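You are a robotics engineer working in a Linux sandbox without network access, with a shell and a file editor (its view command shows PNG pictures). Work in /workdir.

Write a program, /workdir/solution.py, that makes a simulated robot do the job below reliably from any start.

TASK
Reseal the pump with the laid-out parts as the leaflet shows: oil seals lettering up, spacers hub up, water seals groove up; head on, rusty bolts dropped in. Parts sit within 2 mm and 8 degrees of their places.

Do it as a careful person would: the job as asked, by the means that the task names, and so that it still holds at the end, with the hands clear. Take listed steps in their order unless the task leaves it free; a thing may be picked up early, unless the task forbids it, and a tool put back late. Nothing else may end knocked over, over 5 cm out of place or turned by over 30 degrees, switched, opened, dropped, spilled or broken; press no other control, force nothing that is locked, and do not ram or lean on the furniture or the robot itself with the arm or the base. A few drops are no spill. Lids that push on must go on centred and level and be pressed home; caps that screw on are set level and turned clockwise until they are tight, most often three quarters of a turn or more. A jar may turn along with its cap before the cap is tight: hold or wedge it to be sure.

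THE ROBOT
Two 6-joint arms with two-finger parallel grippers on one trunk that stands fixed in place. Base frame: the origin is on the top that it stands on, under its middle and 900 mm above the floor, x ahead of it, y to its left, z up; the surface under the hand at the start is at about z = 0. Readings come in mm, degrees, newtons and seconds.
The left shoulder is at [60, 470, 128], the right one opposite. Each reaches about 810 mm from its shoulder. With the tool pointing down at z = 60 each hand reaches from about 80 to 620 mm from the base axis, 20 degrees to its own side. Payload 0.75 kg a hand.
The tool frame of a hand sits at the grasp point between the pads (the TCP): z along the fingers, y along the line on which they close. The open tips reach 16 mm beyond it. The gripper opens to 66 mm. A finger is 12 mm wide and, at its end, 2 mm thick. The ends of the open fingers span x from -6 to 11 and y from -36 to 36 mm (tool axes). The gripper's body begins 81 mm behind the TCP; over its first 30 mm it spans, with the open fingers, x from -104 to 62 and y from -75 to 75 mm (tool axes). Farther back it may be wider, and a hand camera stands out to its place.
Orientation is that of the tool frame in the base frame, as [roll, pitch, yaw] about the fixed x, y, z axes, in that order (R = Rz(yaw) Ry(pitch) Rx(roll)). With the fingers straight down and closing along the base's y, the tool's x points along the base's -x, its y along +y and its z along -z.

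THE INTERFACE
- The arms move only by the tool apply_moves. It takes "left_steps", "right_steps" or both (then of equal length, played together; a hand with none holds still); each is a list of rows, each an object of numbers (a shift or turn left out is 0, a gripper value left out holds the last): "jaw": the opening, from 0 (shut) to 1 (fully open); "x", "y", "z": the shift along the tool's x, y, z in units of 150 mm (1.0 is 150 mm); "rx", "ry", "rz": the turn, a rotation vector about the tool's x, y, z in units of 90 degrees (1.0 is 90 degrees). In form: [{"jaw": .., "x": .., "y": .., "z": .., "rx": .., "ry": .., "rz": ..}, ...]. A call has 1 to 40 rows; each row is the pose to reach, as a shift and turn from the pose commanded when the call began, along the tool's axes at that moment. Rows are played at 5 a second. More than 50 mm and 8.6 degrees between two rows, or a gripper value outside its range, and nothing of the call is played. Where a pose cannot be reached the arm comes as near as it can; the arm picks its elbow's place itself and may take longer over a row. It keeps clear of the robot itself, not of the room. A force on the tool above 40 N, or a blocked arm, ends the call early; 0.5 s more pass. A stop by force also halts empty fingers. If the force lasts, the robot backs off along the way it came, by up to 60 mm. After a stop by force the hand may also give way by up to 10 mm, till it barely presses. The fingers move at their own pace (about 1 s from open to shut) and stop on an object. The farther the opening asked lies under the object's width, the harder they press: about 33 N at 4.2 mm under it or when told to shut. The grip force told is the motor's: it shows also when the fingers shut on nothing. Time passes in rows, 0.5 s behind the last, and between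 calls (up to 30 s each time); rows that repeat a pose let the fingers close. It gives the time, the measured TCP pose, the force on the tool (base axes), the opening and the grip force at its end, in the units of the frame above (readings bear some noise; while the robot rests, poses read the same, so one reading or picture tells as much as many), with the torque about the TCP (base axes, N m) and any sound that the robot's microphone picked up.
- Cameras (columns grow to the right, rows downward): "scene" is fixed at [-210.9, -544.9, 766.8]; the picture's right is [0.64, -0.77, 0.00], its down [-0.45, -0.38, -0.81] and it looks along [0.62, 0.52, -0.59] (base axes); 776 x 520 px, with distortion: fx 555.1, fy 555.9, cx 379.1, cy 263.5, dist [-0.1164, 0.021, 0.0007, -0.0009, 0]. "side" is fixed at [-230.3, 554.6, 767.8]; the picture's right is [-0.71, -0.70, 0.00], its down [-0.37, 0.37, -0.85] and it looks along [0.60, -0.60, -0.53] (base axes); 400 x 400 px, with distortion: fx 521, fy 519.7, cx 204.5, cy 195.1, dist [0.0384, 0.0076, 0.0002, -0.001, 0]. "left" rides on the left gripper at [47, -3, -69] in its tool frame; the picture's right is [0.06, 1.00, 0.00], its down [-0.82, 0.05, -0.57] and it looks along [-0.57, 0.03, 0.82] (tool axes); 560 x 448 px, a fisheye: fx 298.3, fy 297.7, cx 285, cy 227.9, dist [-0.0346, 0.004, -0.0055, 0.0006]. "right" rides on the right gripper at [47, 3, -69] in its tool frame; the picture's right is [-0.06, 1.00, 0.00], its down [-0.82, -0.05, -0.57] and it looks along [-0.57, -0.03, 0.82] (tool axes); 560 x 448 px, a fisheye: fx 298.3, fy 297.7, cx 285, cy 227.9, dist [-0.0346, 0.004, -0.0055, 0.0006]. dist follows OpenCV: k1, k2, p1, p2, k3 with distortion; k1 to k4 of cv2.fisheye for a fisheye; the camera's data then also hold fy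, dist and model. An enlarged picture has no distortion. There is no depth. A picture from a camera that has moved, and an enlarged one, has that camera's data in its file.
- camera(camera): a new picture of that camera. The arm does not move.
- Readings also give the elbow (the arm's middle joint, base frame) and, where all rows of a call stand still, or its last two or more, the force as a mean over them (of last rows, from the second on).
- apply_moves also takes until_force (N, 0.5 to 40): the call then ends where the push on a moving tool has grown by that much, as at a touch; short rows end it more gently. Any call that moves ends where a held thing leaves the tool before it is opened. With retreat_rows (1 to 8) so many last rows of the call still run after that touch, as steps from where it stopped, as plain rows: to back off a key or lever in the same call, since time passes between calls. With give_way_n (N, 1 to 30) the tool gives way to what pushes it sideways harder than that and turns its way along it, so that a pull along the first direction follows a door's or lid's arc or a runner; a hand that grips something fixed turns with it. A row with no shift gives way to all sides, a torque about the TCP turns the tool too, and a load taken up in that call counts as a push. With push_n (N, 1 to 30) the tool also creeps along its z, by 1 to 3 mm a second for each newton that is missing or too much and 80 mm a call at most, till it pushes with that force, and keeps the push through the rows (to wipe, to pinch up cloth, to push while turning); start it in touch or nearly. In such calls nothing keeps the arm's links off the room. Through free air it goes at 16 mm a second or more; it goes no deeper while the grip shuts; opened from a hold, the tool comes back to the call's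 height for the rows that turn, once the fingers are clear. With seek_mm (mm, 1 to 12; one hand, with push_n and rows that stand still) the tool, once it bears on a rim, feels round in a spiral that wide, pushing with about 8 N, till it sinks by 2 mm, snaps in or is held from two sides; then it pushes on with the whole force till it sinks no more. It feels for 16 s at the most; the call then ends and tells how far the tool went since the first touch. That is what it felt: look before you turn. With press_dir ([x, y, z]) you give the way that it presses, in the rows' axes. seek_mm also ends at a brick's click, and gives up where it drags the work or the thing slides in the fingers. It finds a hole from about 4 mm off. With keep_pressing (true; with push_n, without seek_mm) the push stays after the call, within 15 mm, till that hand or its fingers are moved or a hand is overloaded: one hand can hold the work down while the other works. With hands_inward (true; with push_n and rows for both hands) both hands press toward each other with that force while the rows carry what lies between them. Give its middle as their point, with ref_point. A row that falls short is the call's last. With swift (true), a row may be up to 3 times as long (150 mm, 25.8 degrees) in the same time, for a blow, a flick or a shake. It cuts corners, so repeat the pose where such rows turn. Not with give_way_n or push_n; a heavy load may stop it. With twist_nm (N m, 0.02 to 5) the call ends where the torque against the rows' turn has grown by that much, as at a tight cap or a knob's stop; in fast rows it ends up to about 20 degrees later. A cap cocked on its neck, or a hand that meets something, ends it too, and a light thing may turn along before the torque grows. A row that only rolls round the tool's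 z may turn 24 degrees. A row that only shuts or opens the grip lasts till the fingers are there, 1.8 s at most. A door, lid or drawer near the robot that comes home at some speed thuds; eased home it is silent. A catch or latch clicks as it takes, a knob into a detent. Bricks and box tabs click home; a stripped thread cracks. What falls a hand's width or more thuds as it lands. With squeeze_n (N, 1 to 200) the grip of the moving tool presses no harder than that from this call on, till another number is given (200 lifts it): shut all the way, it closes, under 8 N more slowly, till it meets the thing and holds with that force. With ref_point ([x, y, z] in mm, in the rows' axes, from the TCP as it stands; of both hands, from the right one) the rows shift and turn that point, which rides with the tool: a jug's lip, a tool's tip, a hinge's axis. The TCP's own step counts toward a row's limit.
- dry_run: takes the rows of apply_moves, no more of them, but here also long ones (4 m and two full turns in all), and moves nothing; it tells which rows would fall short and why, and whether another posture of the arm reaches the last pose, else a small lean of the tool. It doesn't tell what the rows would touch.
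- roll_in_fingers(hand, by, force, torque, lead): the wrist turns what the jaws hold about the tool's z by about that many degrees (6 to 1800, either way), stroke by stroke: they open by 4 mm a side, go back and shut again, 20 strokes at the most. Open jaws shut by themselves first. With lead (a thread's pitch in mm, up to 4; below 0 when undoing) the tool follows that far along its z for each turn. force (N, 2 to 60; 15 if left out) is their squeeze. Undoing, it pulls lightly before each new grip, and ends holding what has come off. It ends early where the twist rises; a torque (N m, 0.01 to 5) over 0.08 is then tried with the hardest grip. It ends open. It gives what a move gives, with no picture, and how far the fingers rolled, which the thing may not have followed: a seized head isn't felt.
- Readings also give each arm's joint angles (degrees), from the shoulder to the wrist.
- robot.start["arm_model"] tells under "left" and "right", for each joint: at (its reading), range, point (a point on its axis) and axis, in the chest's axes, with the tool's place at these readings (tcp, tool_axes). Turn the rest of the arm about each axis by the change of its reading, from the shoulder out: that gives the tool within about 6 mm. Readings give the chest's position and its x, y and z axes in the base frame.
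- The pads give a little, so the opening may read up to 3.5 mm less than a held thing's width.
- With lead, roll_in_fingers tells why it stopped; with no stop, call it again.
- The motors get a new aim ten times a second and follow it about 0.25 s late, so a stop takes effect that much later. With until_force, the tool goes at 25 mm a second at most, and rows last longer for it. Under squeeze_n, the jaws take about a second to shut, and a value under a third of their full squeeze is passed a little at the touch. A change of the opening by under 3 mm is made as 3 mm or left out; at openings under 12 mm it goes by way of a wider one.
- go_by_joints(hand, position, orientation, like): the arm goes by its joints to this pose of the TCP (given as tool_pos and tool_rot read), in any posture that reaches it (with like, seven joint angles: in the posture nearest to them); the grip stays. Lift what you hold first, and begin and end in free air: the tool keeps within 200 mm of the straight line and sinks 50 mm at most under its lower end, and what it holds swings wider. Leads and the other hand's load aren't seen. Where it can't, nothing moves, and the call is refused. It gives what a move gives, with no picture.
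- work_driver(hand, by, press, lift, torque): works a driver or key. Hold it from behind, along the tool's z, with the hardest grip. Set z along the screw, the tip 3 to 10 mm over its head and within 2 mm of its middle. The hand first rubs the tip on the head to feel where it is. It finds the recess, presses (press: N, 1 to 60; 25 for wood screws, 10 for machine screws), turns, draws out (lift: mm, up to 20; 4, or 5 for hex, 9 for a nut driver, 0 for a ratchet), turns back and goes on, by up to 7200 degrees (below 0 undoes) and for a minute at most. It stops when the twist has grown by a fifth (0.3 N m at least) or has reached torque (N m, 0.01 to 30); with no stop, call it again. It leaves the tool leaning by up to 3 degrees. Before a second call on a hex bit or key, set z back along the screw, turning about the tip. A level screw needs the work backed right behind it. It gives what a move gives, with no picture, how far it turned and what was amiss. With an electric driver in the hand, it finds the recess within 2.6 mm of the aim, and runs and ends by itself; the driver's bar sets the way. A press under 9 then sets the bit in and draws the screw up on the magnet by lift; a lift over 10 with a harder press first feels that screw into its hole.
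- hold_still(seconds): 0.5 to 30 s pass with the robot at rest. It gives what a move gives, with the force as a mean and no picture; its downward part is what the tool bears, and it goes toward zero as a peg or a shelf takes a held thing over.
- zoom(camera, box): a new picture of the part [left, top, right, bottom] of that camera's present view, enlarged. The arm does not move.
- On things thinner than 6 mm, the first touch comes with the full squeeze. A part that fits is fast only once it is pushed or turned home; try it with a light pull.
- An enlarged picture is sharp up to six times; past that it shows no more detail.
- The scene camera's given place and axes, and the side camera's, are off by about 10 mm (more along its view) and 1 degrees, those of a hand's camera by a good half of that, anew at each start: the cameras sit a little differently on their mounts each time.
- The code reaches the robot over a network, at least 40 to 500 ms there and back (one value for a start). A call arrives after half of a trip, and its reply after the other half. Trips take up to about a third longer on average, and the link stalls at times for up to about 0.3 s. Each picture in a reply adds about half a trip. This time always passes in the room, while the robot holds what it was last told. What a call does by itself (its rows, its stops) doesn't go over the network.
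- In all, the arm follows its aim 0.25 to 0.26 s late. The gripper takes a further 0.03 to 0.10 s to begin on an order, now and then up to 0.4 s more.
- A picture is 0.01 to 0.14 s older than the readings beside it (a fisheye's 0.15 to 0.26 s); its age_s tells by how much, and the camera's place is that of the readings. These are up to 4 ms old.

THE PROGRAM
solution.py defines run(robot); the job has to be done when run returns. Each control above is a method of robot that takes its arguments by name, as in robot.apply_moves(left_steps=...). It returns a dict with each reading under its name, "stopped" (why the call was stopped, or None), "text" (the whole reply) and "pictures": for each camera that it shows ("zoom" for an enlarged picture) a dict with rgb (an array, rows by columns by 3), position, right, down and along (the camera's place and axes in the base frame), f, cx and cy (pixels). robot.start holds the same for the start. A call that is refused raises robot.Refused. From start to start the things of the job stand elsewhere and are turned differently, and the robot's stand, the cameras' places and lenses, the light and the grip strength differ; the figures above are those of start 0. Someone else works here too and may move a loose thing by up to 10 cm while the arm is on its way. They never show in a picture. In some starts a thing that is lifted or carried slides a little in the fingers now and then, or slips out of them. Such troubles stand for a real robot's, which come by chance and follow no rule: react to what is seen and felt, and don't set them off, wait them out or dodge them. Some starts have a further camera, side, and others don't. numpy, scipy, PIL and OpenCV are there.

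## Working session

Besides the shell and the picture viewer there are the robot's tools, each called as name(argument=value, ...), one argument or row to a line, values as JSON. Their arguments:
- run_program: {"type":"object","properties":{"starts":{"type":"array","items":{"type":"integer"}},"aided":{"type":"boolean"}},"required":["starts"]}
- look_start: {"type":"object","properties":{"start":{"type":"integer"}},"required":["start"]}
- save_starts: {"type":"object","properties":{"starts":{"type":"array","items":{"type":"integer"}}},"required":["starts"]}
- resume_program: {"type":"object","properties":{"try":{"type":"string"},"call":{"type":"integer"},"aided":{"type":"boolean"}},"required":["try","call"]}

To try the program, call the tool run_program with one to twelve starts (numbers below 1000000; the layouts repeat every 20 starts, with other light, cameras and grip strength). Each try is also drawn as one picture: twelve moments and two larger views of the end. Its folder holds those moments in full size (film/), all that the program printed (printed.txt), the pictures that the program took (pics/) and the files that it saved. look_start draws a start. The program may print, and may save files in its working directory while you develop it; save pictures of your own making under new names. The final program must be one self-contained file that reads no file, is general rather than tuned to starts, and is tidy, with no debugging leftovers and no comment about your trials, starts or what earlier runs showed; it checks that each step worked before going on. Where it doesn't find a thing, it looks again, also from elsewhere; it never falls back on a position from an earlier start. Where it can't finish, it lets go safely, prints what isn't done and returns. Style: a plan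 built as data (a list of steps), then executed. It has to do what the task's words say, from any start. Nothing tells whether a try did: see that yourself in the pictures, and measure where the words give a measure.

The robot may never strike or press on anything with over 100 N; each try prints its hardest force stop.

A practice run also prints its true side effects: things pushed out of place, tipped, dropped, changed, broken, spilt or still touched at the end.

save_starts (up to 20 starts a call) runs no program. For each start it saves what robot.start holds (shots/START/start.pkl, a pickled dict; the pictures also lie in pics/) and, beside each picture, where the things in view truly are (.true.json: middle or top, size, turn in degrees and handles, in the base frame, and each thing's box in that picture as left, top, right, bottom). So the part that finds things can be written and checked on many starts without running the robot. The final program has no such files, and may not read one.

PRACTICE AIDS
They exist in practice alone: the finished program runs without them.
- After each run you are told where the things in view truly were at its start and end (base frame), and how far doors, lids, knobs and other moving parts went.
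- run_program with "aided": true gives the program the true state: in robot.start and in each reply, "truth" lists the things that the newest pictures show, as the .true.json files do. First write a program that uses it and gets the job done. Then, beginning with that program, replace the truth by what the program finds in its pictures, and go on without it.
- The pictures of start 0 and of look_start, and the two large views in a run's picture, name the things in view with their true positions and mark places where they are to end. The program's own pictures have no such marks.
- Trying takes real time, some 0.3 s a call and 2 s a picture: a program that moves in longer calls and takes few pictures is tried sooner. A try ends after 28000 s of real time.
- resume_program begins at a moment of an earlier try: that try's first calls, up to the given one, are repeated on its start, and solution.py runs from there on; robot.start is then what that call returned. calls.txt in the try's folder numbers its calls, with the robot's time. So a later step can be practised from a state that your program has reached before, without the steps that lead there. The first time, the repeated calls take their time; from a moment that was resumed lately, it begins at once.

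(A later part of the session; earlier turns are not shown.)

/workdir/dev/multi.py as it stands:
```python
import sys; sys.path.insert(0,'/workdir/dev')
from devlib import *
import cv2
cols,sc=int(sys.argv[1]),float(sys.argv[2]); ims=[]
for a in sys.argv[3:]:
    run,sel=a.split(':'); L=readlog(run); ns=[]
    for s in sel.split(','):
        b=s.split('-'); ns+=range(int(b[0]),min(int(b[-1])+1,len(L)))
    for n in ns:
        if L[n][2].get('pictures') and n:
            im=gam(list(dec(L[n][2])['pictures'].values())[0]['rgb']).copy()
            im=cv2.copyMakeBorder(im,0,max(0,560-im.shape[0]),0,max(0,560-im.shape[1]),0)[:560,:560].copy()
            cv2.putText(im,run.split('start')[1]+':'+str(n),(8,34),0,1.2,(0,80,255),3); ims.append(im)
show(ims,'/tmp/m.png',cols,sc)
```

run_program(
  starts=[0,1,2,3,4,5,6,7,8,9,10,11],
)

```text
start 0: the program ran to its end; ended at 514 s after 190 calls; force stops 0; side effects: none; picture: runs/035_start0/film.png
truly, at the start (base frame, mm): oil seal middle [211.0, -197.0, 2.0], turned 63.0 degrees; oil seal middle [441.0, 84.0, 2.0], turned 178.0 degrees; oil seal middle [355.0, 98.0, 2.0], turned 126.0 degrees; clean brass spacer middle [289.0, 27.0, 4.0], turned -12.0 degrees; clean brass spacer middle [439.0, 29.0, 4.0], turned 81.0 degrees; scuffed brass spacer middle [371.0, -260.0, 4.0], turned -100.0 degrees; water seal middle [343.0, -88.0, 4.0], turned -48.0 degrees; water seal middle [491.0, 51.0, 3.0], turned 167.0 degrees; water seal middle [265.0, -181.0, 3.0], turned -9.0 degrees; brass pump head middle [550.0, -29.0, 24.0], turned -9.0 degrees; rusty bolt middle [423.0, -32.0, 4.0], turned -19.0 degrees; rusty bolt middle [350.0, 10.0, 4.0], turned 0.0 degrees; rusty bolt middle [278.0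, -18.0, 4.0], turned -179.0 degrees; rusty bolt middle [223.0, 19.0, 4.0], turned -124.0 degrees; rusty bolt middle [215.0, -69.0, 4.0], turned -72.0 degrees; right pump plunger middle [390.0, 180.0, 84.0], slid to -3.5 (shut -4.0, open 4.0)
truly, at the end (base frame, mm): oil seal middle [211.0, -197.0, 2.0], turned 63.0 degrees; oil seal middle [441.0, 84.0, 2.0], turned 178.0 degrees; oil seal middle [263.0, 111.0, 10.0], turned -60.0 degrees; clean brass spacer middle [289.0, 27.0, 4.0], turned -12.0 degrees; clean brass spacer middle [383.0, 54.0, 4.0], turned -172.0 degrees; scuffed brass spacer middle [371.0, -260.0, 4.0], turned -100.0 degrees; water seal middle [343.0, -88.0, 4.0], turned -48.0 degrees; water seal middle [491.0, 51.0, 3.0], turned 167.0 degrees; water seal middle [265.0, -181.0, 3.0], turned -9.0 degrees; brass pump head middle [550.0, -29.0, 24.0], turned -9.0 degrees; rusty bolt middle [423.0, -32.0, 4.0], turned -19.0 degrees; rusty bolt middle [350.0, 9.0, 4.0], turned 67.0 degrees; rusty bolt middle [278.0, -18.0, 4.0], turned -179.0 degrees; rusty bolt middle [223.0, 19.0, 4.0], turned -124.0 degrees; rusty bolt middle [215.0, -69.0, 4.0], turned -72.0 degrees; seal carrier middle [350.0, -400.0, 6.0], turned -70.0 degrees
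truly, parts that move: right pump plunger slides from -4 (shut) to 4 (open) mm: -3.5 at the start, -3.5 to -3.5 on the way, -3.5 at the end; torn carton flap turns from 0 (shut) to 120 (open) degrees: -0 at the start, -0 to -0 on the way, -0 at the end; left pump plunger slides from -4 (shut) to 4 (open) mm: -0 at the start, -0 to -0 on the way, -0 at the end; middle pump plunger slides from -4 (shut) to 4 (open) mm: 3.5 at the start, 3.5 to 3.5 on the way, 3.5 at the end; pump hand wheel turns from 0 (shut) to 360 (open) degrees: 0 at the start, 0 to 0 on the way, 0 at the end
calls 190

start 1: the program ran to its end; ended at 489 s after 209 calls; force stops 0; side effects: none; picture: runs/035_start1/film.png
truly, at the start (base frame, mm): oil seal middle [324.0, -214.0, 2.0], turned -2.0 degrees; oil seal middle [276.0, -209.0, 2.0], turned 106.0 degrees; oil seal middle [318.0, -80.0, 4.0], turned 34.0 degrees; clean brass spacer middle [543.0, -61.0, 4.0], turned -45.0 degrees; clean brass spacer middle [452.0, 40.0, 4.0], turned 134.0 degrees; scuffed brass spacer middle [463.0, -279.0, 4.0], turned 82.0 degrees; water seal middle [217.0, 67.0, 3.0], turned -147.0 degrees; water seal middle [390.0, -218.0, 3.0], turned 125.0 degrees; water seal middle [365.0, 61.0, 3.0], turned -22.0 degrees; brass pump head middle [561.0, 75.0, 24.0], turned 42.0 degrees; rusty bolt middle [475.0, -30.0, 4.0], turned 13.0 degrees; rusty bolt middle [322.0, 21.0, 4.0], turned -4.0 degrees; rusty bolt middle [285.0, -20.0, 4.0], turned -172.0 degrees; rusty bolt middle [227.0, 15.0, 4.0], turned -86.0 degrees; rusty bolt middle [319.0, -133.0, 4.0], turned -80.0 degrees; right pump plunger middle [390.0, 180.0, 84.0], slid to -3.5 (shut -4.0, open 4.0)
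truly, at the end (base frame, mm): oil seal middle [324.0, -214.0, 2.0], turned -2.0 degrees; oil seal middle [276.0, -209.0, 2.0], turned 106.0 degrees; oil seal middle [318.0, -80.0, 4.0], turned 34.0 degrees; clean brass spacer middle [197.0, -29.0, 4.0], turned -129.0 degrees; clean brass spacer middle [405.0, -8.0, 4.0], turned 157.0 degrees; scuffed brass spacer middle [463.0, -279.0, 4.0], turned 82.0 degrees; water seal middle [217.0, 67.0, 3.0], turned -147.0 degrees; water seal middle [390.0, -218.0, 3.0], turned 125.0 degrees; water seal middle [377.0, 58.0, 3.0], turned -114.0 degrees; brass pump head middle [561.0, 75.0, 24.0], turned 42.0 degrees; rusty bolt middle [475.0, -30.0, 4.0], turned 13.0 degrees; rusty bolt middle [321.0, 23.0, 4.0], turned -62.0 degrees; rusty bolt middle [285.0, -20.0, 4.0], turned -172.0 degrees; rusty bolt middle [227.0, 15.0, 4.0], turned -86.0 degrees; rusty bolt middle [319.0, -133.0, 4.0], turned -80.0 degrees; tiny o-ring middle [216.0, -423.0, 5.0], turned -78.0 degrees
truly, parts that move: right pump plunger slides from -4 (shut) to 4 (open) mm: -3.5 at the start, -3.5 to -3.5 on the way, -3.5 at the end; torn carton flap turns from 0 (shut) to 120 (open) degrees: -0 at the start, -0 to -0 on the way, -0 at the end; middle pump plunger slides from -4 (shut) to 4 (open) mm: 3.5 at the start, 3.5 to 3.5 on the way, 3.5 at the end; left pump plunger slides from -4 (shut) to 4 (open) mm: -0 at the start, -0 to -0 on the way, -0 at the end; pump hand wheel turns from 0 (shut) to 360 (open) degrees: 0 at the start, 0 to 0 on the way, 0 at the end
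calls 209

start 2: the program ran to its end; ended at 483 s after 214 calls; force stops 0; side effects: none; picture: runs/035_start2/film.png
truly, at the start (base frame, mm): oil seal middle [329.0, -233.0, 2.0], turned -99.0 degrees; oil seal middle [224.0, -145.0, 2.0], turned 34.0 degrees; oil seal middle [358.0, -76.0, 4.0], turned 111.0 degrees; clean brass spacer middle [393.0, -234.0, 4.0], turned -95.0 degrees; clean brass spacer middle [407.0, 60.0, 4.0], turned 178.0 degrees; scuffed brass spacer middle [296.0, -141.0, 4.0], turned 29.0 degrees; water seal middle [226.0, -193.0, 3.0], turned 178.0 degrees; water seal middle [457.0, 82.0, 3.0], turned -98.0 degrees; water seal middle [363.0, 59.0, 3.0], turned -125.0 degrees; brass pump head middle [544.0, -20.0, 24.0], turned -31.0 degrees; rusty bolt middle [405.0, -74.0, 4.0], turned 22.0 degrees; rusty bolt middle [426.0, -1.0, 4.0], turned -31.0 degrees; rusty bolt middle [286.0, 24.0, 4.0], turned 158.0 degrees; rusty bolt middle [230.0, 16.0, 4.0], turned -96.0 degrees; rusty bolt middle [221.0, -60.0, 4.0], turned -89.0 degrees; right pump plunger middle [390.0, 180.0, 84.0], slid to -3.5 (shut -4.0, open 4.0)
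truly, at the end (base frame, mm): oil seal middle [329.0, -233.0, 2.0], turned -99.0 degrees; oil seal middle [173.0, -43.0, 2.0], turned 160.0 degrees; oil seal middle [358.0, -76.0, 4.0], turned 111.0 degrees; clean brass spacer middle [393.0, -234.0, 4.0], turned -95.0 degrees; clean brass spacer middle [413.0, 64.0, 4.0], turned -171.0 degrees; scuffed brass spacer middle [296.0, -141.0, 4.0], turned 29.0 degrees; water seal middle [226.0, -193.0, 3.0], turned 178.0 degrees; water seal middle [457.0, 82.0, 3.0], turned -98.0 degrees; water seal middle [363.0, 59.0, 3.0], turned -125.0 degrees; brass pump head middle [544.0, -20.0, 24.0], turned -31.0 degrees; rusty bolt middle [405.0, -74.0, 4.0], turned 22.0 degrees; rusty bolt middle [426.0, -1.0, 4.0], turned -31.0 degrees; rusty bolt middle [286.0, 24.0, 4.0], turned 158.0 degrees; rusty bolt middle [230.0, 16.0, 4.0], turned -96.0 degrees; rusty bolt middle [221.0, -60.0, 4.0], turned -89.0 degrees; tiny o-ring middle [228.0, -412.0, 5.0], turned -82.0 degrees
truly, parts that move: right pump plunger slides from -4 (shut) to 4 (open) mm: -3.5 at the start, -3.5 to -3.5 on the way, -3.5 at the end; torn carton flap turns from 0 (shut) to 120 (open) degrees: -0 at the start, -0 to -0 on the way, -0 at the end; left pump plunger slides from -4 (shut) to 4 (open) mm: -0 at the start, -0 to -0 on the way, -0 at the end; middle pump plunger slides from -4 (shut) to 4 (open) mm: 3.5 at the start, 3.5 to 3.5 on the way, 3.5 at the end; pump hand wheel turns from 0 (shut) to 360 (open) degrees: 0 at the start, 0 to 0 on the way, 0 at the end
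calls 214

start 3: the program ran to its end; ended at 481 s after 196 calls; force stops 0; side effects: none; picture: runs/035_start3/film.png
truly, at the start (base frame, mm): oil seal middle [325.0, -45.0, 3.0], turned 65.0 degrees; oil seal middle [214.0, 89.0, 2.0], turned -62.0 degrees; oil seal middle [220.0, -160.0, 2.0], turned 7.0 degrees; clean brass spacer middle [456.0, -284.0, 4.0], turned -76.0 degrees; clean brass spacer middle [538.0, -102.0, 4.0], turned 89.0 degrees; scuffed brass spacer middle [292.0, -221.0, 4.0], turned -155.0 degrees; water seal middle [464.0, -224.0, 3.0], turned 48.0 degrees; water seal middle [287.0, -157.0, 3.0], turned -109.0 degrees; water seal middle [377.0, 61.0, 3.0], turned 144.0 degrees; brass pump head middle [482.0, 50.0, 24.0], turned 30.0 degrees; rusty bolt middle [410.0, -44.0, 4.0], turned 8.0 degrees; rusty bolt middle [374.0, 16.0, 4.0], turned -17.0 degrees; rusty bolt middle [281.0, -3.0, 4.0], turned 165.0 degrees; rusty bolt middle [219.0, 20.0, 4.0], turned -90.0 degrees; rusty bolt middle [211.0, -37.0, 4.0], turned -93.0 degrees; right pump plunger middle [390.0, 180.0, 84.0], slid to -3.5 (shut -4.0, open 4.0)
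truly, at the end (base frame, mm): oil seal middle [325.0, -45.0, 3.0], turned 65.0 degrees; oil seal middle [214.0, 89.0, 2.0], turned -62.0 degrees; oil seal middle [220.0, -160.0, 2.0], turned 7.0 degrees; clean brass spacer middle [456.0, -284.0, 4.0], turned -76.0 degrees; clean brass spacer middle [254.0, 122.0, 4.0], turned 141.0 degrees; scuffed brass spacer middle [292.0, -221.0, 4.0], turned -155.0 degrees; water seal middle [172.0, -48.0, 3.0], turned -81.0 degrees; water seal middle [287.0, -157.0, 3.0], turned -109.0 degrees; water seal middle [377.0, 61.0, 3.0], turned 144.0 degrees; brass pump head middle [482.0, 50.0, 24.0], turned 30.0 degrees; rusty bolt middle [410.0, -44.0, 4.0], turned 8.0 degrees; rusty bolt middle [374.0, 16.0, 4.0], turned -17.0 degrees; rusty bolt middle [281.0, -3.0, 4.0], turned 165.0 degrees; rusty bolt middle [219.0, 20.0, 4.0], turned -90.0 degrees; rusty bolt middle [211.0, -37.0, 4.0], turned -93.0 degrees; tiny o-ring middle [247.0, -429.0, 5.0], turned -74.0 degrees
truly, parts that move: right pump plunger slides from -4 (shut) to 4 (open) mm: -3.5 at the start, -3.5 to -3.5 on the way, -3.5 at the end; pump hand wheel turns from 0 (shut) to 360 (open) degrees: 0 at the start, 0 to 0 on the way, 0 at the end; torn carton flap turns from 0 (shut) to 120 (open) degrees: -0 at the start, -0 to -0 on the way, -0 at the end; left pump plunger slides from -4 (shut) to 4 (open) mm: -0 at the start, -0 to -0 on the way, -0 at the end; middle pump plunger slides from -4 (shut) to 4 (open) mm: 3.5 at the start, 3.5 to 3.5 on the way, 3.5 at the end
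calls 196

start 4: the program ran to its end; ended at 549 s after 228 calls; force stops 0; side effects: none; picture: runs/035_start4/film.png
truly, at the start (base frame, mm): oil seal middle [503.0, 139.0, 2.0], turned -124.0 degrees; oil seal middle [526.0, -23.0, 2.0], turned -17.0 degrees; oil seal middle [306.0, -132.0, 2.0], turned 90.0 degrees; clean brass spacer middle [410.0, -167.0, 4.0], turned 95.0 degrees; clean brass spacer middle [458.0, 103.0, 4.0], turned 89.0 degrees; scuffed brass spacer middle [300.0, 70.0, 4.0], turned -90.0 degrees; water seal middle [235.0, -158.0, 3.0], turned -61.0 degrees; water seal middle [344.0, 131.0, 3.0], turned -89.0 degrees; water seal middle [267.0, -81.0, 4.0], turned -110.0 degrees; brass pump head middle [490.0, 40.0, 24.0], turned 0.0 degrees; rusty bolt middle [443.0, -18.0, 4.0], turned -9.0 degrees; rusty bolt middle [385.0, 88.0, 4.0], turned 13.0 degrees; rusty bolt middle [275.0, 31.0, 4.0], turned -175.0 degrees; rusty bolt middle [219.0, 59.0, 4.0], turned -100.0 degrees; rusty bolt middle [227.0, -28.0, 4.0], turned -90.0 degrees; torn carton flap middle [364.0, -76.0, 7.0], turned to -0.0 degrees (shut 0.0, open 120.0)
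truly, at the end (base frame, mm): oil seal middle [503.0, 139.0, 2.0], turned -124.0 degrees; oil seal middle [526.0, -23.0, 2.0], turned -17.0 degrees; oil seal middle [133.0, -9.0, 2.0], turned -95.0 degrees; clean brass spacer middle [182.0, 13.0, 4.0], turned -11.0 degrees; clean brass spacer middle [458.0, 103.0, 4.0], turned 89.0 degrees; scuffed brass spacer middle [300.0, 70.0, 4.0], turned -90.0 degrees; water seal middle [235.0, -158.0, 3.0], turned -61.0 degrees; water seal middle [344.0, 131.0, 3.0], turned -89.0 degrees; water seal middle [267.0, -81.0, 4.0], turned -110.0 degrees; brass pump head middle [490.0, 40.0, 24.0], turned 0.0 degrees; rusty bolt middle [443.0, -18.0, 4.0], turned -9.0 degrees; rusty bolt middle [385.0, 88.0, 4.0], turned 13.0 degrees; rusty bolt middle [275.0, 31.0, 4.0], turned -175.0 degrees; rusty bolt middle [219.0, 59.0, 4.0], turned -100.0 degrees; rusty bolt middle [227.0, -28.0, 4.0], turned -90.0 degrees; left pump plunger middle [390.0, 290.0, 87.0], slid to -0.0 (shut -4.0, open 4.0)
truly, parts that move: torn carton flap turns from 0 (shut) to 120 (open) degrees: -0 at the start, -0 to -0 on the way, -0 at the end; left pump plunger slides from -4 (shut) to 4 (open) mm: -0 at the start, -0 to -0 on the way, -0 at the end; middle pump plunger slides from -4 (shut) to 4 (open) mm: 3.5 at the start, 3.5 to 3.5 on the way, 3.5 at the end; right pump plunger slides from -4 (shut) to 4 (open) mm: -3.5 at the start, -3.5 to -3.5 on the way, -3.5 at the end
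calls 228

start 5: the program ran to its end; ended at 464 s after 185 calls; force stops 0; side effects: none; picture: runs/035_start5/film.png
truly, at the start (base frame, mm): oil seal middle [266.0, 28.0, 2.0], turned 95.0 degrees; oil seal middle [223.0, -130.0, 2.0], turned -174.0 degrees; oil seal middle [263.0, -54.0, 4.0], turned -7.0 degrees; clean brass spacer middle [422.0, 19.0, 4.0], turned -173.0 degrees; clean brass spacer middle [373.0, 57.0, 4.0], turned -162.0 degrees; scuffed brass spacer middle [480.0, -241.0, 4.0], turned -98.0 degrees; water seal middle [312.0, -159.0, 3.0], turned 11.0 degrees; water seal middle [524.0, 95.0, 3.0], turned -38.0 degrees; water seal middle [412.0, -232.0, 3.0], turned 58.0 degrees; brass pump head middle [541.0, -42.0, 24.0], turned 173.0 degrees; rusty bolt middle [429.0, -68.0, 4.0], turned 16.0 degrees; rusty bolt middle [338.0, 18.0, 4.0], turned 4.0 degrees; rusty bolt middle [271.0, -9.0, 4.0], turned -176.0 degrees; rusty bolt middle [221.0, 10.0, 4.0], turned -88.0 degrees; rusty bolt middle [230.0, -50.0, 4.0], turned -90.0 degrees; right pump plunger middle [390.0, 180.0, 84.0], slid to -3.5 (shut -4.0, open 4.0)
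truly, at the end (base frame, mm): oil seal middle [266.0, 28.0, 2.0], turned 95.0 degrees; oil seal middle [163.0, -103.0, 2.0], turned -177.0 degrees; oil seal middle [263.0, -54.0, 4.0], turned -7.0 degrees; clean brass spacer middle [269.0, 122.0, 4.0], turned -76.0 degrees; clean brass spacer middle [373.0, 57.0, 4.0], turned -162.0 degrees; scuffed brass spacer middle [480.0, -241.0, 4.0], turned -98.0 degrees; water seal middle [187.0, -45.0, 3.0], turned 111.0 degrees; water seal middle [524.0, 95.0, 3.0], turned -38.0 degrees; water seal middle [412.0, -232.0, 3.0], turned 58.0 degrees; brass pump head middle [541.0, -42.0, 24.0], turned 173.0 degrees; rusty bolt middle [429.0, -68.0, 4.0], turned 16.0 degrees; rusty bolt middle [338.0, 18.0, 4.0], turned 4.0 degrees; rusty bolt middle [271.0, -9.0, 4.0], turned -176.0 degrees; rusty bolt middle [221.0, 10.0, 4.0], turned -88.0 degrees; rusty bolt middle [230.0, -50.0, 4.0], turned -90.0 degrees; tiny o-ring middle [249.0, -452.0, 5.0], turned -75.0 degrees
truly, parts that move: right pump plunger slides from -4 (shut) to 4 (open) mm: -3.5 at the start, -3.5 to -3.5 on the way, -3.5 at the end; torn carton flap turns from 0 (shut) to 120 (open) degrees: -0 at the start, -0 to -0 on the way, -0 at the end; middle pump plunger slides from -4 (shut) to 4 (open) mm: 3.5 at the start, 3.5 to 3.5 on the way, 3.5 at the end; pump hand wheel turns from 0 (shut) to 360 (open) degrees: 0 at the start, 0 to 0 on the way, 0 at the end; left pump plunger slides from -4 (shut) to 4 (open) mm: -0 at the start, -0 to -0 on the way, -0 at the end
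calls 185

start 6: the program ran to its end; ended at 510 s after 199 calls; force stops 0; side effects: none; picture: runs/035_start6/film.png
truly, at the start (base frame, mm): oil seal middle [379.0, 84.0, 2.0], turned 142.0 degrees; oil seal middle [223.0, 1.0, 4.0], turned -49.0 degrees; oil seal middle [298.0, -168.0, 2.0], turned 160.0 degrees; clean brass spacer middle [267.0, 96.0, 4.0], turned 45.0 degrees; clean brass spacer middle [223.0, -142.0, 4.0], turned 71.0 degrees; scuffed brass spacer middle [413.0, 28.0, 4.0], turned -52.0 degrees; water seal middle [226.0, -46.0, 3.0], turned 171.0 degrees; water seal middle [461.0, 64.0, 3.0], turned 39.0 degrees; water seal middle [239.0, -292.0, 3.0], turned 13.0 degrees; brass pump head middle [548.0, 14.0, 24.0], turned -80.0 degrees; rusty bolt middle [452.0, -62.0, 4.0], turned 20.0 degrees; rusty bolt middle [434.0, -11.0, 4.0], turned -2.0 degrees; rusty bolt middle [386.0, -72.0, 4.0], turned 168.0 degrees; rusty bolt middle [300.0, 7.0, 4.0], turned -90.0 degrees; rusty bolt middle [340.0, -141.0, 4.0], turned -86.0 degrees; middle pump plunger middle [390.0, 210.0, 91.0], slid to 3.5 (shut -4.0, open 4.0)
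truly, at the end (base frame, mm): oil seal middle [284.0, 149.0, 2.0], turned 53.0 degrees; oil seal middle [223.0, 1.0, 4.0], turned -49.0 degrees; oil seal middle [341.0, 32.0, 2.0], turned 156.0 degrees; clean brass spacer middle [267.0, 96.0, 4.0], turned 45.0 degrees; clean brass spacer middle [168.0, -43.0, 4.0], turned 39.0 degrees; scuffed brass spacer middle [413.0, 28.0, 4.0], turned -52.0 degrees; water seal middle [226.0, -46.0, 3.0], turned 171.0 degrees; water seal middle [461.0, 64.0, 3.0], turned 39.0 degrees; water seal middle [239.0, -292.0, 3.0], turned 13.0 degrees; brass pump head middle [548.0, 14.0, 24.0], turned -80.0 degrees; rusty bolt middle [452.0, -62.0, 4.0], turned 20.0 degrees; rusty bolt middle [434.0, -11.0, 4.0], turned -2.0 degrees; rusty bolt middle [386.0, -72.0, 4.0], turned 168.0 degrees; rusty bolt middle [300.0, 7.0, 4.0], turned -90.0 degrees; rusty bolt middle [340.0, -141.0, 4.0], turned -86.0 degrees; tiny o-ring middle [229.0, -427.0, 5.0], turned -72.0 degrees
truly, parts that move: middle pump plunger slides from -4 (shut) to 4 (open) mm: 3.5 at the start, 3.5 to 3.5 on the way, 3.5 at the end; torn carton flap turns from 0 (shut) to 120 (open) degrees: -0 at the start, -0 to -0 on the way, -0 at the end; right pump plunger slides from -4 (shut) to 4 (open) mm: -3.5 at the start, -3.5 to -3.5 on the way, -3.5 at the end; left pump plunger slides from -4 (shut) to 4 (open) mm: -0 at the start, -0 to -0 on the way, -0 at the end; pump hand wheel turns from 0 (shut) to 360 (open) degrees: 0 at the start, 0 to 0 on the way, 0 at the end
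calls 199

start 7: the program ran to its end; ended at 425 s after 179 calls; force stops 0; side effects: none; picture: runs/035_start7/film.png
truly, at the start (base frame, mm): oil seal middle [427.0, -263.0, 2.0], turned -118.0 degrees; oil seal middle [306.0, -250.0, 2.0], turned -25.0 degrees; oil seal middle [455.0, 58.0, 2.0], turned -33.0 degrees; clean brass spacer middle [403.0, -4.0, 4.0], turned -16.0 degrees; clean brass spacer middle [247.0, -211.0, 4.0], turned -30.0 degrees; scuffed brass spacer middle [367.0, 62.0, 4.0], turned -169.0 degrees; water seal middle [302.0, -72.0, 4.0], turned 129.0 degrees; water seal middle [471.0, 7.0, 3.0], turned -169.0 degrees; water seal middle [538.0, -92.0, 3.0], turned 92.0 degrees; brass pump head middle [543.0, 47.0, 24.0], turned 80.0 degrees; rusty bolt middle [476.0, -52.0, 4.0], turned 22.0 degrees; rusty bolt middle [307.0, 35.0, 4.0], turned -10.0 degrees; rusty bolt middle [293.0, -22.0, 4.0], turned -166.0 degrees; rusty bolt middle [242.0, 10.0, 4.0], turned -94.0 degrees; rusty bolt middle [228.0, -53.0, 4.0], turned -85.0 degrees; right pump plunger middle [390.0, 180.0, 84.0], slid to -3.5 (shut -4.0, open 4.0)
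truly, at the end (base frame, mm): oil seal middle [427.0, -263.0, 2.0], turned -118.0 degrees; oil seal middle [306.0, -250.0, 2.0], turned -25.0 degrees; oil seal middle [455.0, 58.0, 2.0], turned -33.0 degrees; clean brass spacer middle [194.0, 14.0, 4.0], turned 96.0 degrees; clean brass spacer middle [247.0, -211.0, 4.0], turned -30.0 degrees; scuffed brass spacer middle [367.0, 62.0, 4.0], turned -169.0 degrees; water seal middle [302.0, -72.0, 4.0], turned 129.0 degrees; water seal middle [275.0, 122.0, 3.0], turned 173.0 degrees; water seal middle [538.0, -92.0, 3.0], turned 92.0 degrees; brass pump head middle [543.0, 47.0, 24.0], turned 80.0 degrees; rusty bolt middle [476.0, -52.0, 4.0], turned 22.0 degrees; rusty bolt middle [307.0, 35.0, 4.0], turned -10.0 degrees; rusty bolt middle [293.0, -22.0, 4.0], turned -166.0 degrees; rusty bolt middle [242.0, 10.0, 4.0], turned -94.0 degrees; rusty bolt middle [228.0, -53.0, 4.0], turned -85.0 degrees; tiny o-ring middle [244.0, -459.0, 5.0], turned -98.0 degrees
truly, parts that move: right pump plunger slides from -4 (shut) to 4 (open) mm: -3.5 at the start, -3.5 to -3.5 on the way, -3.5 at the end; torn carton flap turns from 0 (shut) to 120 (open) degrees: -0 at the start, -0 to -0 on the way, -0 at the end; left pump plunger slides from -4 (shut) to 4 (open) mm: -0 at the start, -0 to -0 on the way, -0 at the end; middle pump plunger slides from -4 (shut) to 4 (open) mm: 3.5 at the start, 3.5 to 3.5 on the way, 3.5 at the end; pump hand wheel turns from 0 (shut) to 360 (open) degrees: 0 at the start, 0 to 0 on the way, 0 at the end
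calls 179

start 8: the program ran to its end; ended at 530 s after 218 calls; force stops 0; side effects: none; picture: runs/035_start8/film.png
truly, at the start (base frame, mm): oil seal middle [471.0, 186.0, 2.0], turned 75.0 degrees; oil seal middle [554.0, 6.0, 2.0], turned -28.0 degrees; oil seal middle [399.0, -120.0, 2.0], turned -103.0 degrees; clean brass spacer middle [268.0, 127.0, 4.0], turned -87.0 degrees; clean brass spacer middle [401.0, 112.0, 4.0], turned 98.0 degrees; scuffed brass spacer middle [561.0, 195.0, 4.0], turned -43.0 degrees; water seal middle [311.0, -42.0, 3.0], turned -63.0 degrees; water seal middle [264.0, 55.0, 3.0], turned -101.0 degrees; water seal middle [344.0, -104.0, 3.0], turned 137.0 degrees; brass pump head middle [509.0, 113.0, 24.0], turned 2.0 degrees; rusty bolt middle [494.0, 25.0, 4.0], turned 12.0 degrees; rusty bolt middle [329.0, 116.0, 4.0], turned -2.0 degrees; rusty bolt middle [270.0, 90.0, 4.0], turned 180.0 degrees; rusty bolt middle [219.0, 115.0, 4.0], turned -93.0 degrees; rusty bolt middle [222.0, 24.0, 4.0], turned -100.0 degrees; large o-ring middle [269.0, 14.0, 1.0], turned 20.0 degrees
truly, at the end (base frame, mm): oil seal middle [471.0, 186.0, 2.0], turned 75.0 degrees; oil seal middle [554.0, 6.0, 2.0], turned -28.0 degrees; oil seal middle [196.0, -41.0, 2.0], turned -109.0 degrees; clean brass spacer middle [187.0, 65.0, 4.0], turned 39.0 degrees; clean brass spacer middle [401.0, 112.0, 4.0], turned 98.0 degrees; scuffed brass spacer middle [561.0, 195.0, 4.0], turned -43.0 degrees; water seal middle [311.0, -42.0, 3.0], turned -63.0 degrees; water seal middle [264.0, 55.0, 3.0], turned -101.0 degrees; water seal middle [344.0, -104.0, 3.0], turned 137.0 degrees; brass pump head middle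 [509.0, 113.0, 24.0], turned 2.0 degrees; rusty bolt middle [494.0, 25.0, 4.0], turned 12.0 degrees; rusty bolt middle [329.0, 116.0, 4.0], turned -2.0 degrees; rusty bolt middle [270.0, 90.0, 4.0], turned 180.0 degrees; rusty bolt middle [219.0, 115.0, 4.0], turned -93.0 degrees; rusty bolt middle [222.0, 24.0, 4.0], turned -100.0 degrees; left pump plunger middle [390.0, 340.0, 87.0], slid to -0.0 (shut -4.0, open 4.0)
truly, parts that move: left pump plunger slides from -4 (shut) to 4 (open) mm: -0 at the start, -0 to -0 on the way, -0 at the end; torn carton flap turns from 0 (shut) to 120 (open) degrees: -0 at the start, -0 to -0 on the way, -0 at the end; right pump plunger slides from -4 (shut) to 4 (open) mm: -3.5 at the start, -3.5 to -3.5 on the way, -3.5 at the end; middle pump plunger slides from -4 (shut) to 4 (open) mm: 3.5 at the start, 3.5 to 3.5 on the way, 3.5 at the end; press ram slides from 0 (shut) to 50 (open) mm: -0 at the start, -0 to -0 on the way, -0 at the end
calls 218

start 9: the program ran to its end; ended at 492 s after 218 calls; force stops 0; side effects: none; picture: runs/035_start9/film.png
truly, at the start (base frame, mm): oil seal middle [460.0, 74.0, 2.0], turned 117.0 degrees; oil seal middle [445.0, 28.0, 2.0], turned 37.0 degrees; oil seal middle [384.0, 26.0, 2.0], turned 160.0 degrees; clean brass spacer middle [387.0, 73.0, 4.0], turned -37.0 degrees; clean brass spacer middle [246.0, -146.0, 4.0], turned 136.0 degrees; scuffed brass spacer middle [337.0, -195.0, 4.0], turned 27.0 degrees; water seal middle [281.0, 94.0, 3.0], turned -146.0 degrees; water seal middle [497.0, -225.0, 3.0], turned 56.0 degrees; water seal middle [237.0, -213.0, 3.0], turned -12.0 degrees; brass pump head middle [561.0, 59.0, 24.0],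 turned -170.0 degrees; rusty bolt middle [407.0, -44.0, 4.0], turned -24.0 degrees; rusty bolt middle [330.0, 12.0, 4.0], turned 20.0 degrees; rusty bolt middle [274.0, 2.0, 4.0], turned -175.0 degrees; rusty bolt middle [213.0, 11.0, 4.0], turned -94.0 degrees; rusty bolt middle [223.0, -56.0, 4.0], turned -92.0 degrees; middle pump plunger middle [390.0, 210.0, 91.0], slid to 3.5 (shut -4.0, open 4.0)
truly, at the end (base frame, mm): oil seal middle [460.0, 74.0, 2.0], turned 117.0 degrees; oil seal middle [445.0, 28.0, 2.0], turned 37.0 degrees; oil seal middle [384.0, 26.0, 2.0], turned 160.0 degrees; clean brass spacer middle [387.0, 73.0, 4.0], turned -37.0 degrees; clean brass spacer middle [176.0, -46.0, 4.0], turned -1.0 degrees; scuffed brass spacer middle [337.0, -195.0, 4.0], turned 27.0 degrees; water seal middle [281.0, 94.0, 3.0], turned -146.0 degrees; water seal middle [166.0, 21.0, 3.0], turned -145.0 degrees; water seal middle [237.0, -213.0, 3.0], turned -12.0 degrees; brass pump head middle [561.0, 59.0, 24.0], turned -170.0 degrees; rusty bolt middle [407.0, -44.0, 4.0], turned -24.0 degrees; rusty bolt middle [330.0, 12.0, 4.0], turned 20.0 degrees; rusty bolt middle [274.0, 2.0, 4.0], turned -175.0 degrees; rusty bolt middle [213.0, 11.0, 4.0], turned -94.0 degrees; rusty bolt middle [223.0, -56.0, 4.0], turned -92.0 degrees; tiny o-ring middle [230.0, -421.0, 5.0], turned -72.0 degrees
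truly, parts that move: middle pump plunger slides from -4 (shut) to 4 (open) mm: 3.5 at the start, 3.5 to 3.5 on the way, 3.5 at the end; pump hand wheel turns from 0 (shut) to 360 (open) degrees: 0 at the start, 0 to 0 on the way, 0 at the end; torn carton flap turns from 0 (shut) to 120 (open) degrees: -0 at the start, -0 to -0 on the way, -0 at the end; right pump plunger slides from -4 (shut) to 4 (open) mm: -3.5 at the start, -3.5 to -3.5 on the way, -3.5 at the end; left pump plunger slides from -4 (shut) to 4 (open) mm: -0 at the start, -0 to -0 on the way, -0 at the end
calls 218

start 10: the program ran to its end; ended at 530 s after 213 calls; force stops 0; side effects: none; picture: runs/035_start10/film.png
truly, at the start (base frame, mm): oil seal middle [329.0, -211.0, 2.0], turned -171.0 degrees; oil seal middle [478.0, 38.0, 2.0], turned 149.0 degrees; oil seal middle [273.0, -170.0, 2.0], turned 35.0 degrees; clean brass spacer middle [427.0, -85.0, 4.0], turned 97.0 degrees; clean brass spacer middle [329.0, -3.0, 4.0], turned 83.0 degrees; scuffed brass spacer middle [416.0, -9.0, 4.0], turned -29.0 degrees; water seal middle [216.0, 33.0, 3.0], turned -169.0 degrees; water seal middle [237.0, -273.0, 3.0], turned -116.0 degrees; water seal middle [387.0, -261.0, 3.0], turned 116.0 degrees; brass pump head middle [527.0, -82.0, 24.0], turned -2.0 degrees; rusty bolt middle [389.0, -128.0, 4.0], turned -8.0 degrees; rusty bolt middle [375.0, 39.0, 4.0], turned -2.0 degrees; rusty bolt middle [280.0, -48.0, 4.0], turned 178.0 degrees; rusty bolt middle [222.0, -35.0, 4.0], turned -93.0 degrees; rusty bolt middle [221.0, -144.0, 4.0], turned -75.0 degrees; middle pump plunger middle [390.0, 160.0, 91.0], slid to 3.5 (shut -4.0, open 4.0)
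truly, at the end (base frame, mm): oil seal middle [133.0, -8.0, 2.0], turned -138.0 degrees; oil seal middle [478.0, 38.0, 2.0], turned 149.0 degrees; oil seal middle [177.0, -43.0, 2.0], turned 126.0 degrees; clean brass spacer middle [241.0, 112.0, 4.0], turned 171.0 degrees; clean brass spacer middle [329.0, -3.0, 4.0], turned 83.0 degrees; scuffed brass spacer middle [416.0, -9.0, 4.0], turned -29.0 degrees; water seal middle [216.0, 33.0, 3.0], turned -169.0 degrees; water seal middle [237.0, -273.0, 3.0], turned -116.0 degrees; water seal middle [387.0, -261.0, 3.0], turned 116.0 degrees; brass pump head middle [527.0, -82.0, 24.0], turned -2.0 degrees; rusty bolt middle [389.0, -128.0, 4.0], turned -8.0 degrees; rusty bolt middle [375.0, 39.0, 4.0], turned -2.0 degrees; rusty bolt middle [280.0, -48.0, 4.0], turned 178.0 degrees; rusty bolt middle [222.0, -35.0, 4.0], turned -93.0 degrees; rusty bolt middle [221.0, -144.0, 4.0], turned -75.0 degrees; tiny o-ring middle [229.0, -479.0, 5.0], turned -83.0 degrees
truly, parts that move: middle pump plunger slides from -4 (shut) to 4 (open) mm: 3.5 at the start, 3.5 to 3.5 on the way, 3.5 at the end; torn carton flap turns from 0 (shut) to 120 (open) degrees: -0 at the start, -0 to -0 on the way, -0 at the end; left pump plunger slides from -4 (shut) to 4 (open) mm: -0 at the start, -0 to -0 on the way, -0 at the end; right pump plunger slides from -4 (shut) to 4 (open) mm: -3.5 at the start, -3.5 to -3.5 on the way, -3.5 at the end
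calls 213

start 11: the program ran to its end; ended at 579 s after 232 calls; force stops 0; side effects: none; picture: runs/035_start11/film.png
truly, at the start (base frame, mm): oil seal middle [288.0, 89.0, 2.0], turned 20.0 degrees; oil seal middle [453.0, -220.0, 2.0], turned -148.0 degrees; oil seal middle [354.0, -275.0, 2.0], turned 6.0 degrees; clean brass spacer middle [468.0, 77.0, 4.0], turned -144.0 degrees; clean brass spacer middle [447.0, 23.0, 4.0], turned -171.0 degrees; scuffed brass spacer middle [431.0, -26.0, 4.0], turned -87.0 degrees; water seal middle [351.0, -25.0, 4.0], turned -98.0 degrees; water seal middle [304.0, -181.0, 3.0], turned -134.0 degrees; water seal middle [382.0, 74.0, 3.0], turned 27.0 degrees; brass pump head middle [562.0, 4.0, 24.0], turned 79.0 degrees; rusty bolt middle [472.0, -80.0, 4.0], turned 7.0 degrees; rusty bolt middle [370.0, 24.0, 4.0], turned 4.0 degrees; rusty bolt middle [284.0, 28.0, 4.0], turned 178.0 degrees; rusty bolt middle [220.0, 23.0, 4.0], turned -69.0 degrees; rusty bolt middle [225.0, -73.0, 4.0], turned -82.0 degrees; middle pump plunger middle [390.0, 210.0, 91.0], slid to 3.5 (shut -4.0, open 4.0)
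truly, at the end (base frame, mm): oil seal middle [288.0, 89.0, 2.0], turned 20.0 degrees; oil seal middle [453.0, -220.0, 2.0], turned -148.0 degrees; oil seal middle [354.0, -275.0, 2.0], turned 6.0 degrees; clean brass spacer middle [468.0, 77.0, 4.0], turned -144.0 degrees; clean brass spacer middle [211.0, 121.0, 4.0], turned -22.0 degrees; scuffed brass spacer middle [431.0, -26.0, 4.0], turned -87.0 degrees; water seal middle [351.0, -25.0, 4.0], turned -98.0 degrees; water seal middle [304.0, -181.0, 3.0], turned -134.0 degrees; water seal middle [189.0, -20.0, 3.0], turned 172.0 degrees; brass pump head middle [562.0, 4.0, 24.0], turned 79.0 degrees; rusty bolt middle [472.0, -80.0, 4.0], turned 7.0 degrees; rusty bolt middle [370.0, 24.0, 4.0], turned 4.0 degrees; rusty bolt middle [284.0, 28.0, 4.0], turned 178.0 degrees; rusty bolt middle [220.0, 23.0, 4.0], turned -69.0 degrees; rusty bolt middle [225.0, -73.0, 4.0], turned -82.0 degrees; tiny o-ring middle [213.0, -421.0, 5.0], turned -82.0 degrees
truly, parts that move: middle pump plunger slides from -4 (shut) to 4 (open) mm: 3.5 at the start, 3.5 to 3.5 on the way, 3.5 at the end; torn carton flap turns from 0 (shut) to 120 (open) degrees: -0 at the start, -0 to -0 on the way, -0 at the end; pump hand wheel turns from 0 (shut) to 360 (open) degrees: 0 at the start, 0 to 0 on the way, 0 at the end; left pump plunger slides from -4 (shut) to 4 (open) mm: -0 at the start, -0 to -0 on the way, -0 at the end; right pump plunger slides from -4 (shut) to 4 (open) mm: -3.5 at the start, -3.5 to -3.5 on the way, -3.5 at the end
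calls 232
```

```bash
cd /workdir; for i in 0 1 2 3 4 5 6 7 8 9 10 11; do echo "--- $i sq $((i%3))"; grep -E "TURNED|FAILED|UPTURNED|RECOVER|FETCHED|Trace|Error|STOPPED|not held" runs/035_start$i/out.txt | cut -c1-110 | tr '\n' ';'; echo; done
```

```text
--- 0 sq 0
[83] TURNED clean spacer True;[105] FAILED Lost('the oil seal is not where it lay');[150] UPTURNED [];[150] === RECOVER clean spacer 2;[176] TURNED clean spacer False;[184] FETCHED clean spacer False;
--- 1 sq 1
[79] TURNED clean spacer True;[101] TURNED water seal True;[145] UPTURNED [[water seal [380.13  39.12   1.54]]];[145] === RECOVER clean spacer 2;[164] TURNED clean spacer False;[172] FETCHED clean spacer False;[176] === RECOVER water seal 3;[196] TURNED water seal False;[203] FETCHED water seal False;
--- 2 sq 2
[77] TURNED clean spacer True;[97] TURNED oil seal True;[144] UPTURNED [[oil seal [185.64 -43.02   1.52]]];[144] === RECOVER clean spacer 2;[166] TURNED clean spacer False;[174] FETCHED clean spacer False;[178] === RECOVER oil seal 3;[197] TURNED oil seal False;[208] FETCHED oil seal False;
--- 3 sq 0
[80] TURNED clean spacer True;[100] FAILED Lost('the water seal is not where it lay');[141] UPTURNED [];[141] === RECOVER clean spacer 2;[167] TURNED clean spacer False;[176] STOPPED stopped in row 7 (left hand): the held thing left the tool; the commanded pose is now the measur;[178] not held clean spacer 0.00;[190] FETCHED clean spacer False;
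--- 4 sq 1
[77] TURNED clean spacer True;[96] TURNED oil seal True;[144] UPTURNED [[oil seal [169.24 -45.23  -4.3 ]]];[144] === RECOVER clean spacer 2;[166] TURNED clean spacer False;[176] FETCHED clean spacer False;[180] === RECOVER oil seal 3;[212] TURNED oil seal False;[222] FETCHED oil seal False;
--- 5 sq 2
[82] TURNED clean spacer True;[98] FAILED Lost('the water seal is not where it lay');[149] UPTURNED [[water seal [192.77 -44.04   2.11]]];[149] === RECOVER clean spacer 2;[170] TURNED clean spacer False;[179] FETCHED clean spacer False;
--- 6 sq 0
[80] TURNED clean spacer True;[97] TURNED oil seal True;[144] UPTURNED [];[144] === RECOVER clean spacer 2;[166] TURNED clean spacer False;[178] FETCHED clean spacer False;[182] === RECOVER oil seal 2;[193] FETCHED oil seal False;
--- 7 sq 1
[82] TURNED clean spacer True;[101] FAILED Lost('the water seal is not where it lay');[143] UPTURNED [];[143] === RECOVER clean spacer 2;[163] TURNED clean spacer False;[173] FETCHED clean spacer False;
--- 8 sq 2
[77] TURNED clean spacer True;[97] TURNED oil seal True;[145] UPTURNED [[oil seal [243.83 -37.64  -4.74]]];[145] === RECOVER clean spacer 2;[165] TURNED clean spacer False;[176] FETCHED clean spacer False;[180] === RECOVER oil seal 3;[200] TURNED oil seal False;[212] FETCHED oil seal False;
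--- 9 sq 0
[83] TURNED clean spacer True;[103] TURNED water seal True;[149] UPTURNED [[water seal [174.22  14.61   1.8 ]]];[149] === RECOVER clean spacer 2;[170] TURNED clean spacer False;[185] FETCHED clean spacer False;[189] === RECOVER water seal 3;[198] not held water seal 18.60;[211] not held water seal 20.00;[216] FAILED Lost('the water seal is not where it lay');
--- 10 sq 1
[78] TURNED clean spacer True;[96] TURNED oil seal True;[143] UPTURNED [];[143] === RECOVER clean spacer 2;[168] TURNED clean spacer False;[177] FETCHED clean spacer False;[181] === RECOVER oil seal 2;[207] FETCHED oil seal False;
--- 11 sq 2
[87] TURNED clean spacer True;[107] TURNED water seal True;[156] UPTURNED [[water seal [246.36  -2.12   2.24]]];[156] === RECOVER clean spacer 2;[179] TURNED clean spacer False;[191] FETCHED clean spacer False;[195] === RECOVER water seal 3;[216] TURNED water seal False;[226] FETCHED water seal False;
```

```bash
cd /workdir; for i in 0 3 5 7; do echo "--- $i"; grep -B3 -E "FAILED" runs/035_start$i/out.txt | cut -c1-150|head -3; grep inspect runs/035_start$i/out.txt | tail -n +7 | cut -c1-120; done; for i in 6 10; do echo "--- $i";  grep -B1 "TURNED oil" runs/035_start$i/out.txt | cut -c1-120; grep inspect runs/035_start$i/out.txt | tail -n +7 | cut -c1-120; done; echo --- 9; sed -n '/RECOVER water/,$p' runs/035_start9/out.txt | cut -c1-130;  echo --- 3; sed -n '/TURNED clean spacer False/,$p' runs/035_start3/out.txt | cut -c1-130
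```

```text
--- 0
[96] on edge [286.   120.    -1.39] -150.00 69.05 [-2.52 -0.67 11.25] 19.40 [  75.77   47.1    60.39  -31.27   51.03 -117.08]
[97] rolled [20.19  1.13 -8.57] 19.60 [3.30 10.90 -4.60]
[105] relocate oil seal [279.27 111.36  -1.41] [10.43  2.35 -0.02] 0.02 0.12 False
[150] inspect None [ 327.   -101.     -1.39] [ 327.66 -101.67    1.63] 0.16 0.65
--- 3
[93] on edge [154.   -48.    -2.16] 0.00 77.44 [ 1.28 -1.08 11.67] 20.00 [65.45 32.94 88.09 29.14 77.13 55.26]
[94] rolled [ 9.34  2.68 -5.  ] 20.50 [-11.70 -13.80 10.40]
[100] relocate water seal [167.29 -44.71  -4.26] [ 3.85  0.5  -2.1 ] 0.38 0.32 False
--- 5
[91] on edge [190.  -48.   -0.2] 30.00 -75.90 [-0.45  0.28 10.98] 18.50 [62.72 40.89 73.63 43.64 69.96 78.39]
[92] rolled [-2.41  2.59 -2.21] 18.20 [-9.00 0.30 9.10]
[98] relocate water seal [193.39 -45.16  -1.85] [ 6.73  2.17 -1.65] 0.24 0.30 False
[63] inspect water seal [ 418. -232.    0.] [ 419.09 -231.07    0.28] 0.09 0.93
[142] inspect None [194.  -46.   -0.2] [192.77 -44.04   2.11] 0.39 0.94
[145] inspect None [341.  -81.   -0.2] [340.18 -80.73   2.49] 18.33 0.72
[147] inspect None [327.  -82.   -0.2] [326.41 -82.07   2.  ] 21.06 0.67
[149] inspect oil seal [ 169.  -103.    -0.2] [ 168.05 -102.64   -1.84] 0.28 0.98
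--- 7
[94] on edge [274.  120.   -1.5] 180.00 -58.56 [-0.39 -0.48 12.28] 18.60 [ 74.7   17.33 116.36 -52.71  44.98 -70.39]
[95] rolled [ 2.66 -1.31 -2.52] 18.60 [10.30 -0.80 8.00]
[101] relocate water seal [268.12 122.57  -1.72] [-2.77  1.05 -0.22] 0.04 0.35 False
--- 6
[97] relocate oil seal [341.25  25.32  -1.09] [-6.85  0.45  0.58] 0.36 0.98 False
[97] TURNED oil seal True
[141] inspect None [341.    26.    -1.67] [340.42  26.43  -0.84] 0.41 0.83
[144] inspect None [332.   -88.    -1.67] [332.57 -86.77   0.38] 17.71 0.72
--- 10
[96] relocate oil seal [173.45 -42.68  -0.39] [ 8.46  3.59 -0.16] 0.01 1.00 False
[96] TURNED oil seal True
[140] inspect None [174.   -43.    -0.23] [173.67 -43.17  -0.54] 0.04 0.88
[143] inspect None [ 330.   -133.     -0.23] [ 330.37 -131.88    3.24] 17.97 0.58
--- 9
[189] === RECOVER water seal 3
[192] relocate water seal [175.95  12.6    0.4 ] [ 1.73 -2.01 -1.4 ] 0.72 0.60 True
[195] down [ 0.3  -0.33 -0.13] right 150 -45 0
[198] hold water seal [ 8.15  0.47 16.9 ] [ 0.06 -0.03 -0.  ] 0.11 0.25 jaw 18.60
[198] not held water seal 18.60
[203] relocate water seal [176.64  11.52  -0.39] [ 0.69 -1.07 -0.79] 0.47 0.68 True
[208] down [ 0.69 -0.02  0.89] right 140 -45 0
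[211] hold water seal [12.61  0.49 15.85] [ 3.88 -0.01 -1.76] 11.68 0.05 jaw 20.00
[211] not held water seal 20.00
[216] relocate water seal [175.57  12.52   3.63] [-1.07  0.99  4.01] 0.34 0.42 True
[216] FAILED Lost('the water seal is not where it lay')
--- 3
[167] TURNED clean spacer False
[169] relocate clean spacer [244.88 110.3   -1.58] [-0.89 -0.72  0.28] 0.12 0.82 False
[174] down [-0.64  1.73  0.37] left -150 0 0
[176] STOPPED stopped in row 7 (left hand): the held thing left the tool; the commanded pose is now the measured one
[178] not held clean spacer 0.00
[182] relocate clean spacer [245.15 112.78  -1.41] [0.27 2.48 0.16] 0.08 0.83 False
[187] down [0.03 0.66 0.31] left -150 0 0
[190] hold clean spacer [ 2.55  0.51 19.  ] [ 0.11  0.01 -0.1 ] 0.19 0.72 jaw 17.80
[190] FETCHED clean spacer False
[192] put down [249.19 123.5   -2.09] [ 0.77 -3.44 -0.98]
```

```bash
cd /workdir; python dev/multi.py 4 0.6 035_start0:98,105 035_start3:95,100 035_start5:93,98 035_start7:96,101 035_start9:103,192,198,211 2>&1 | tail -3
```

```text
(no output)
```

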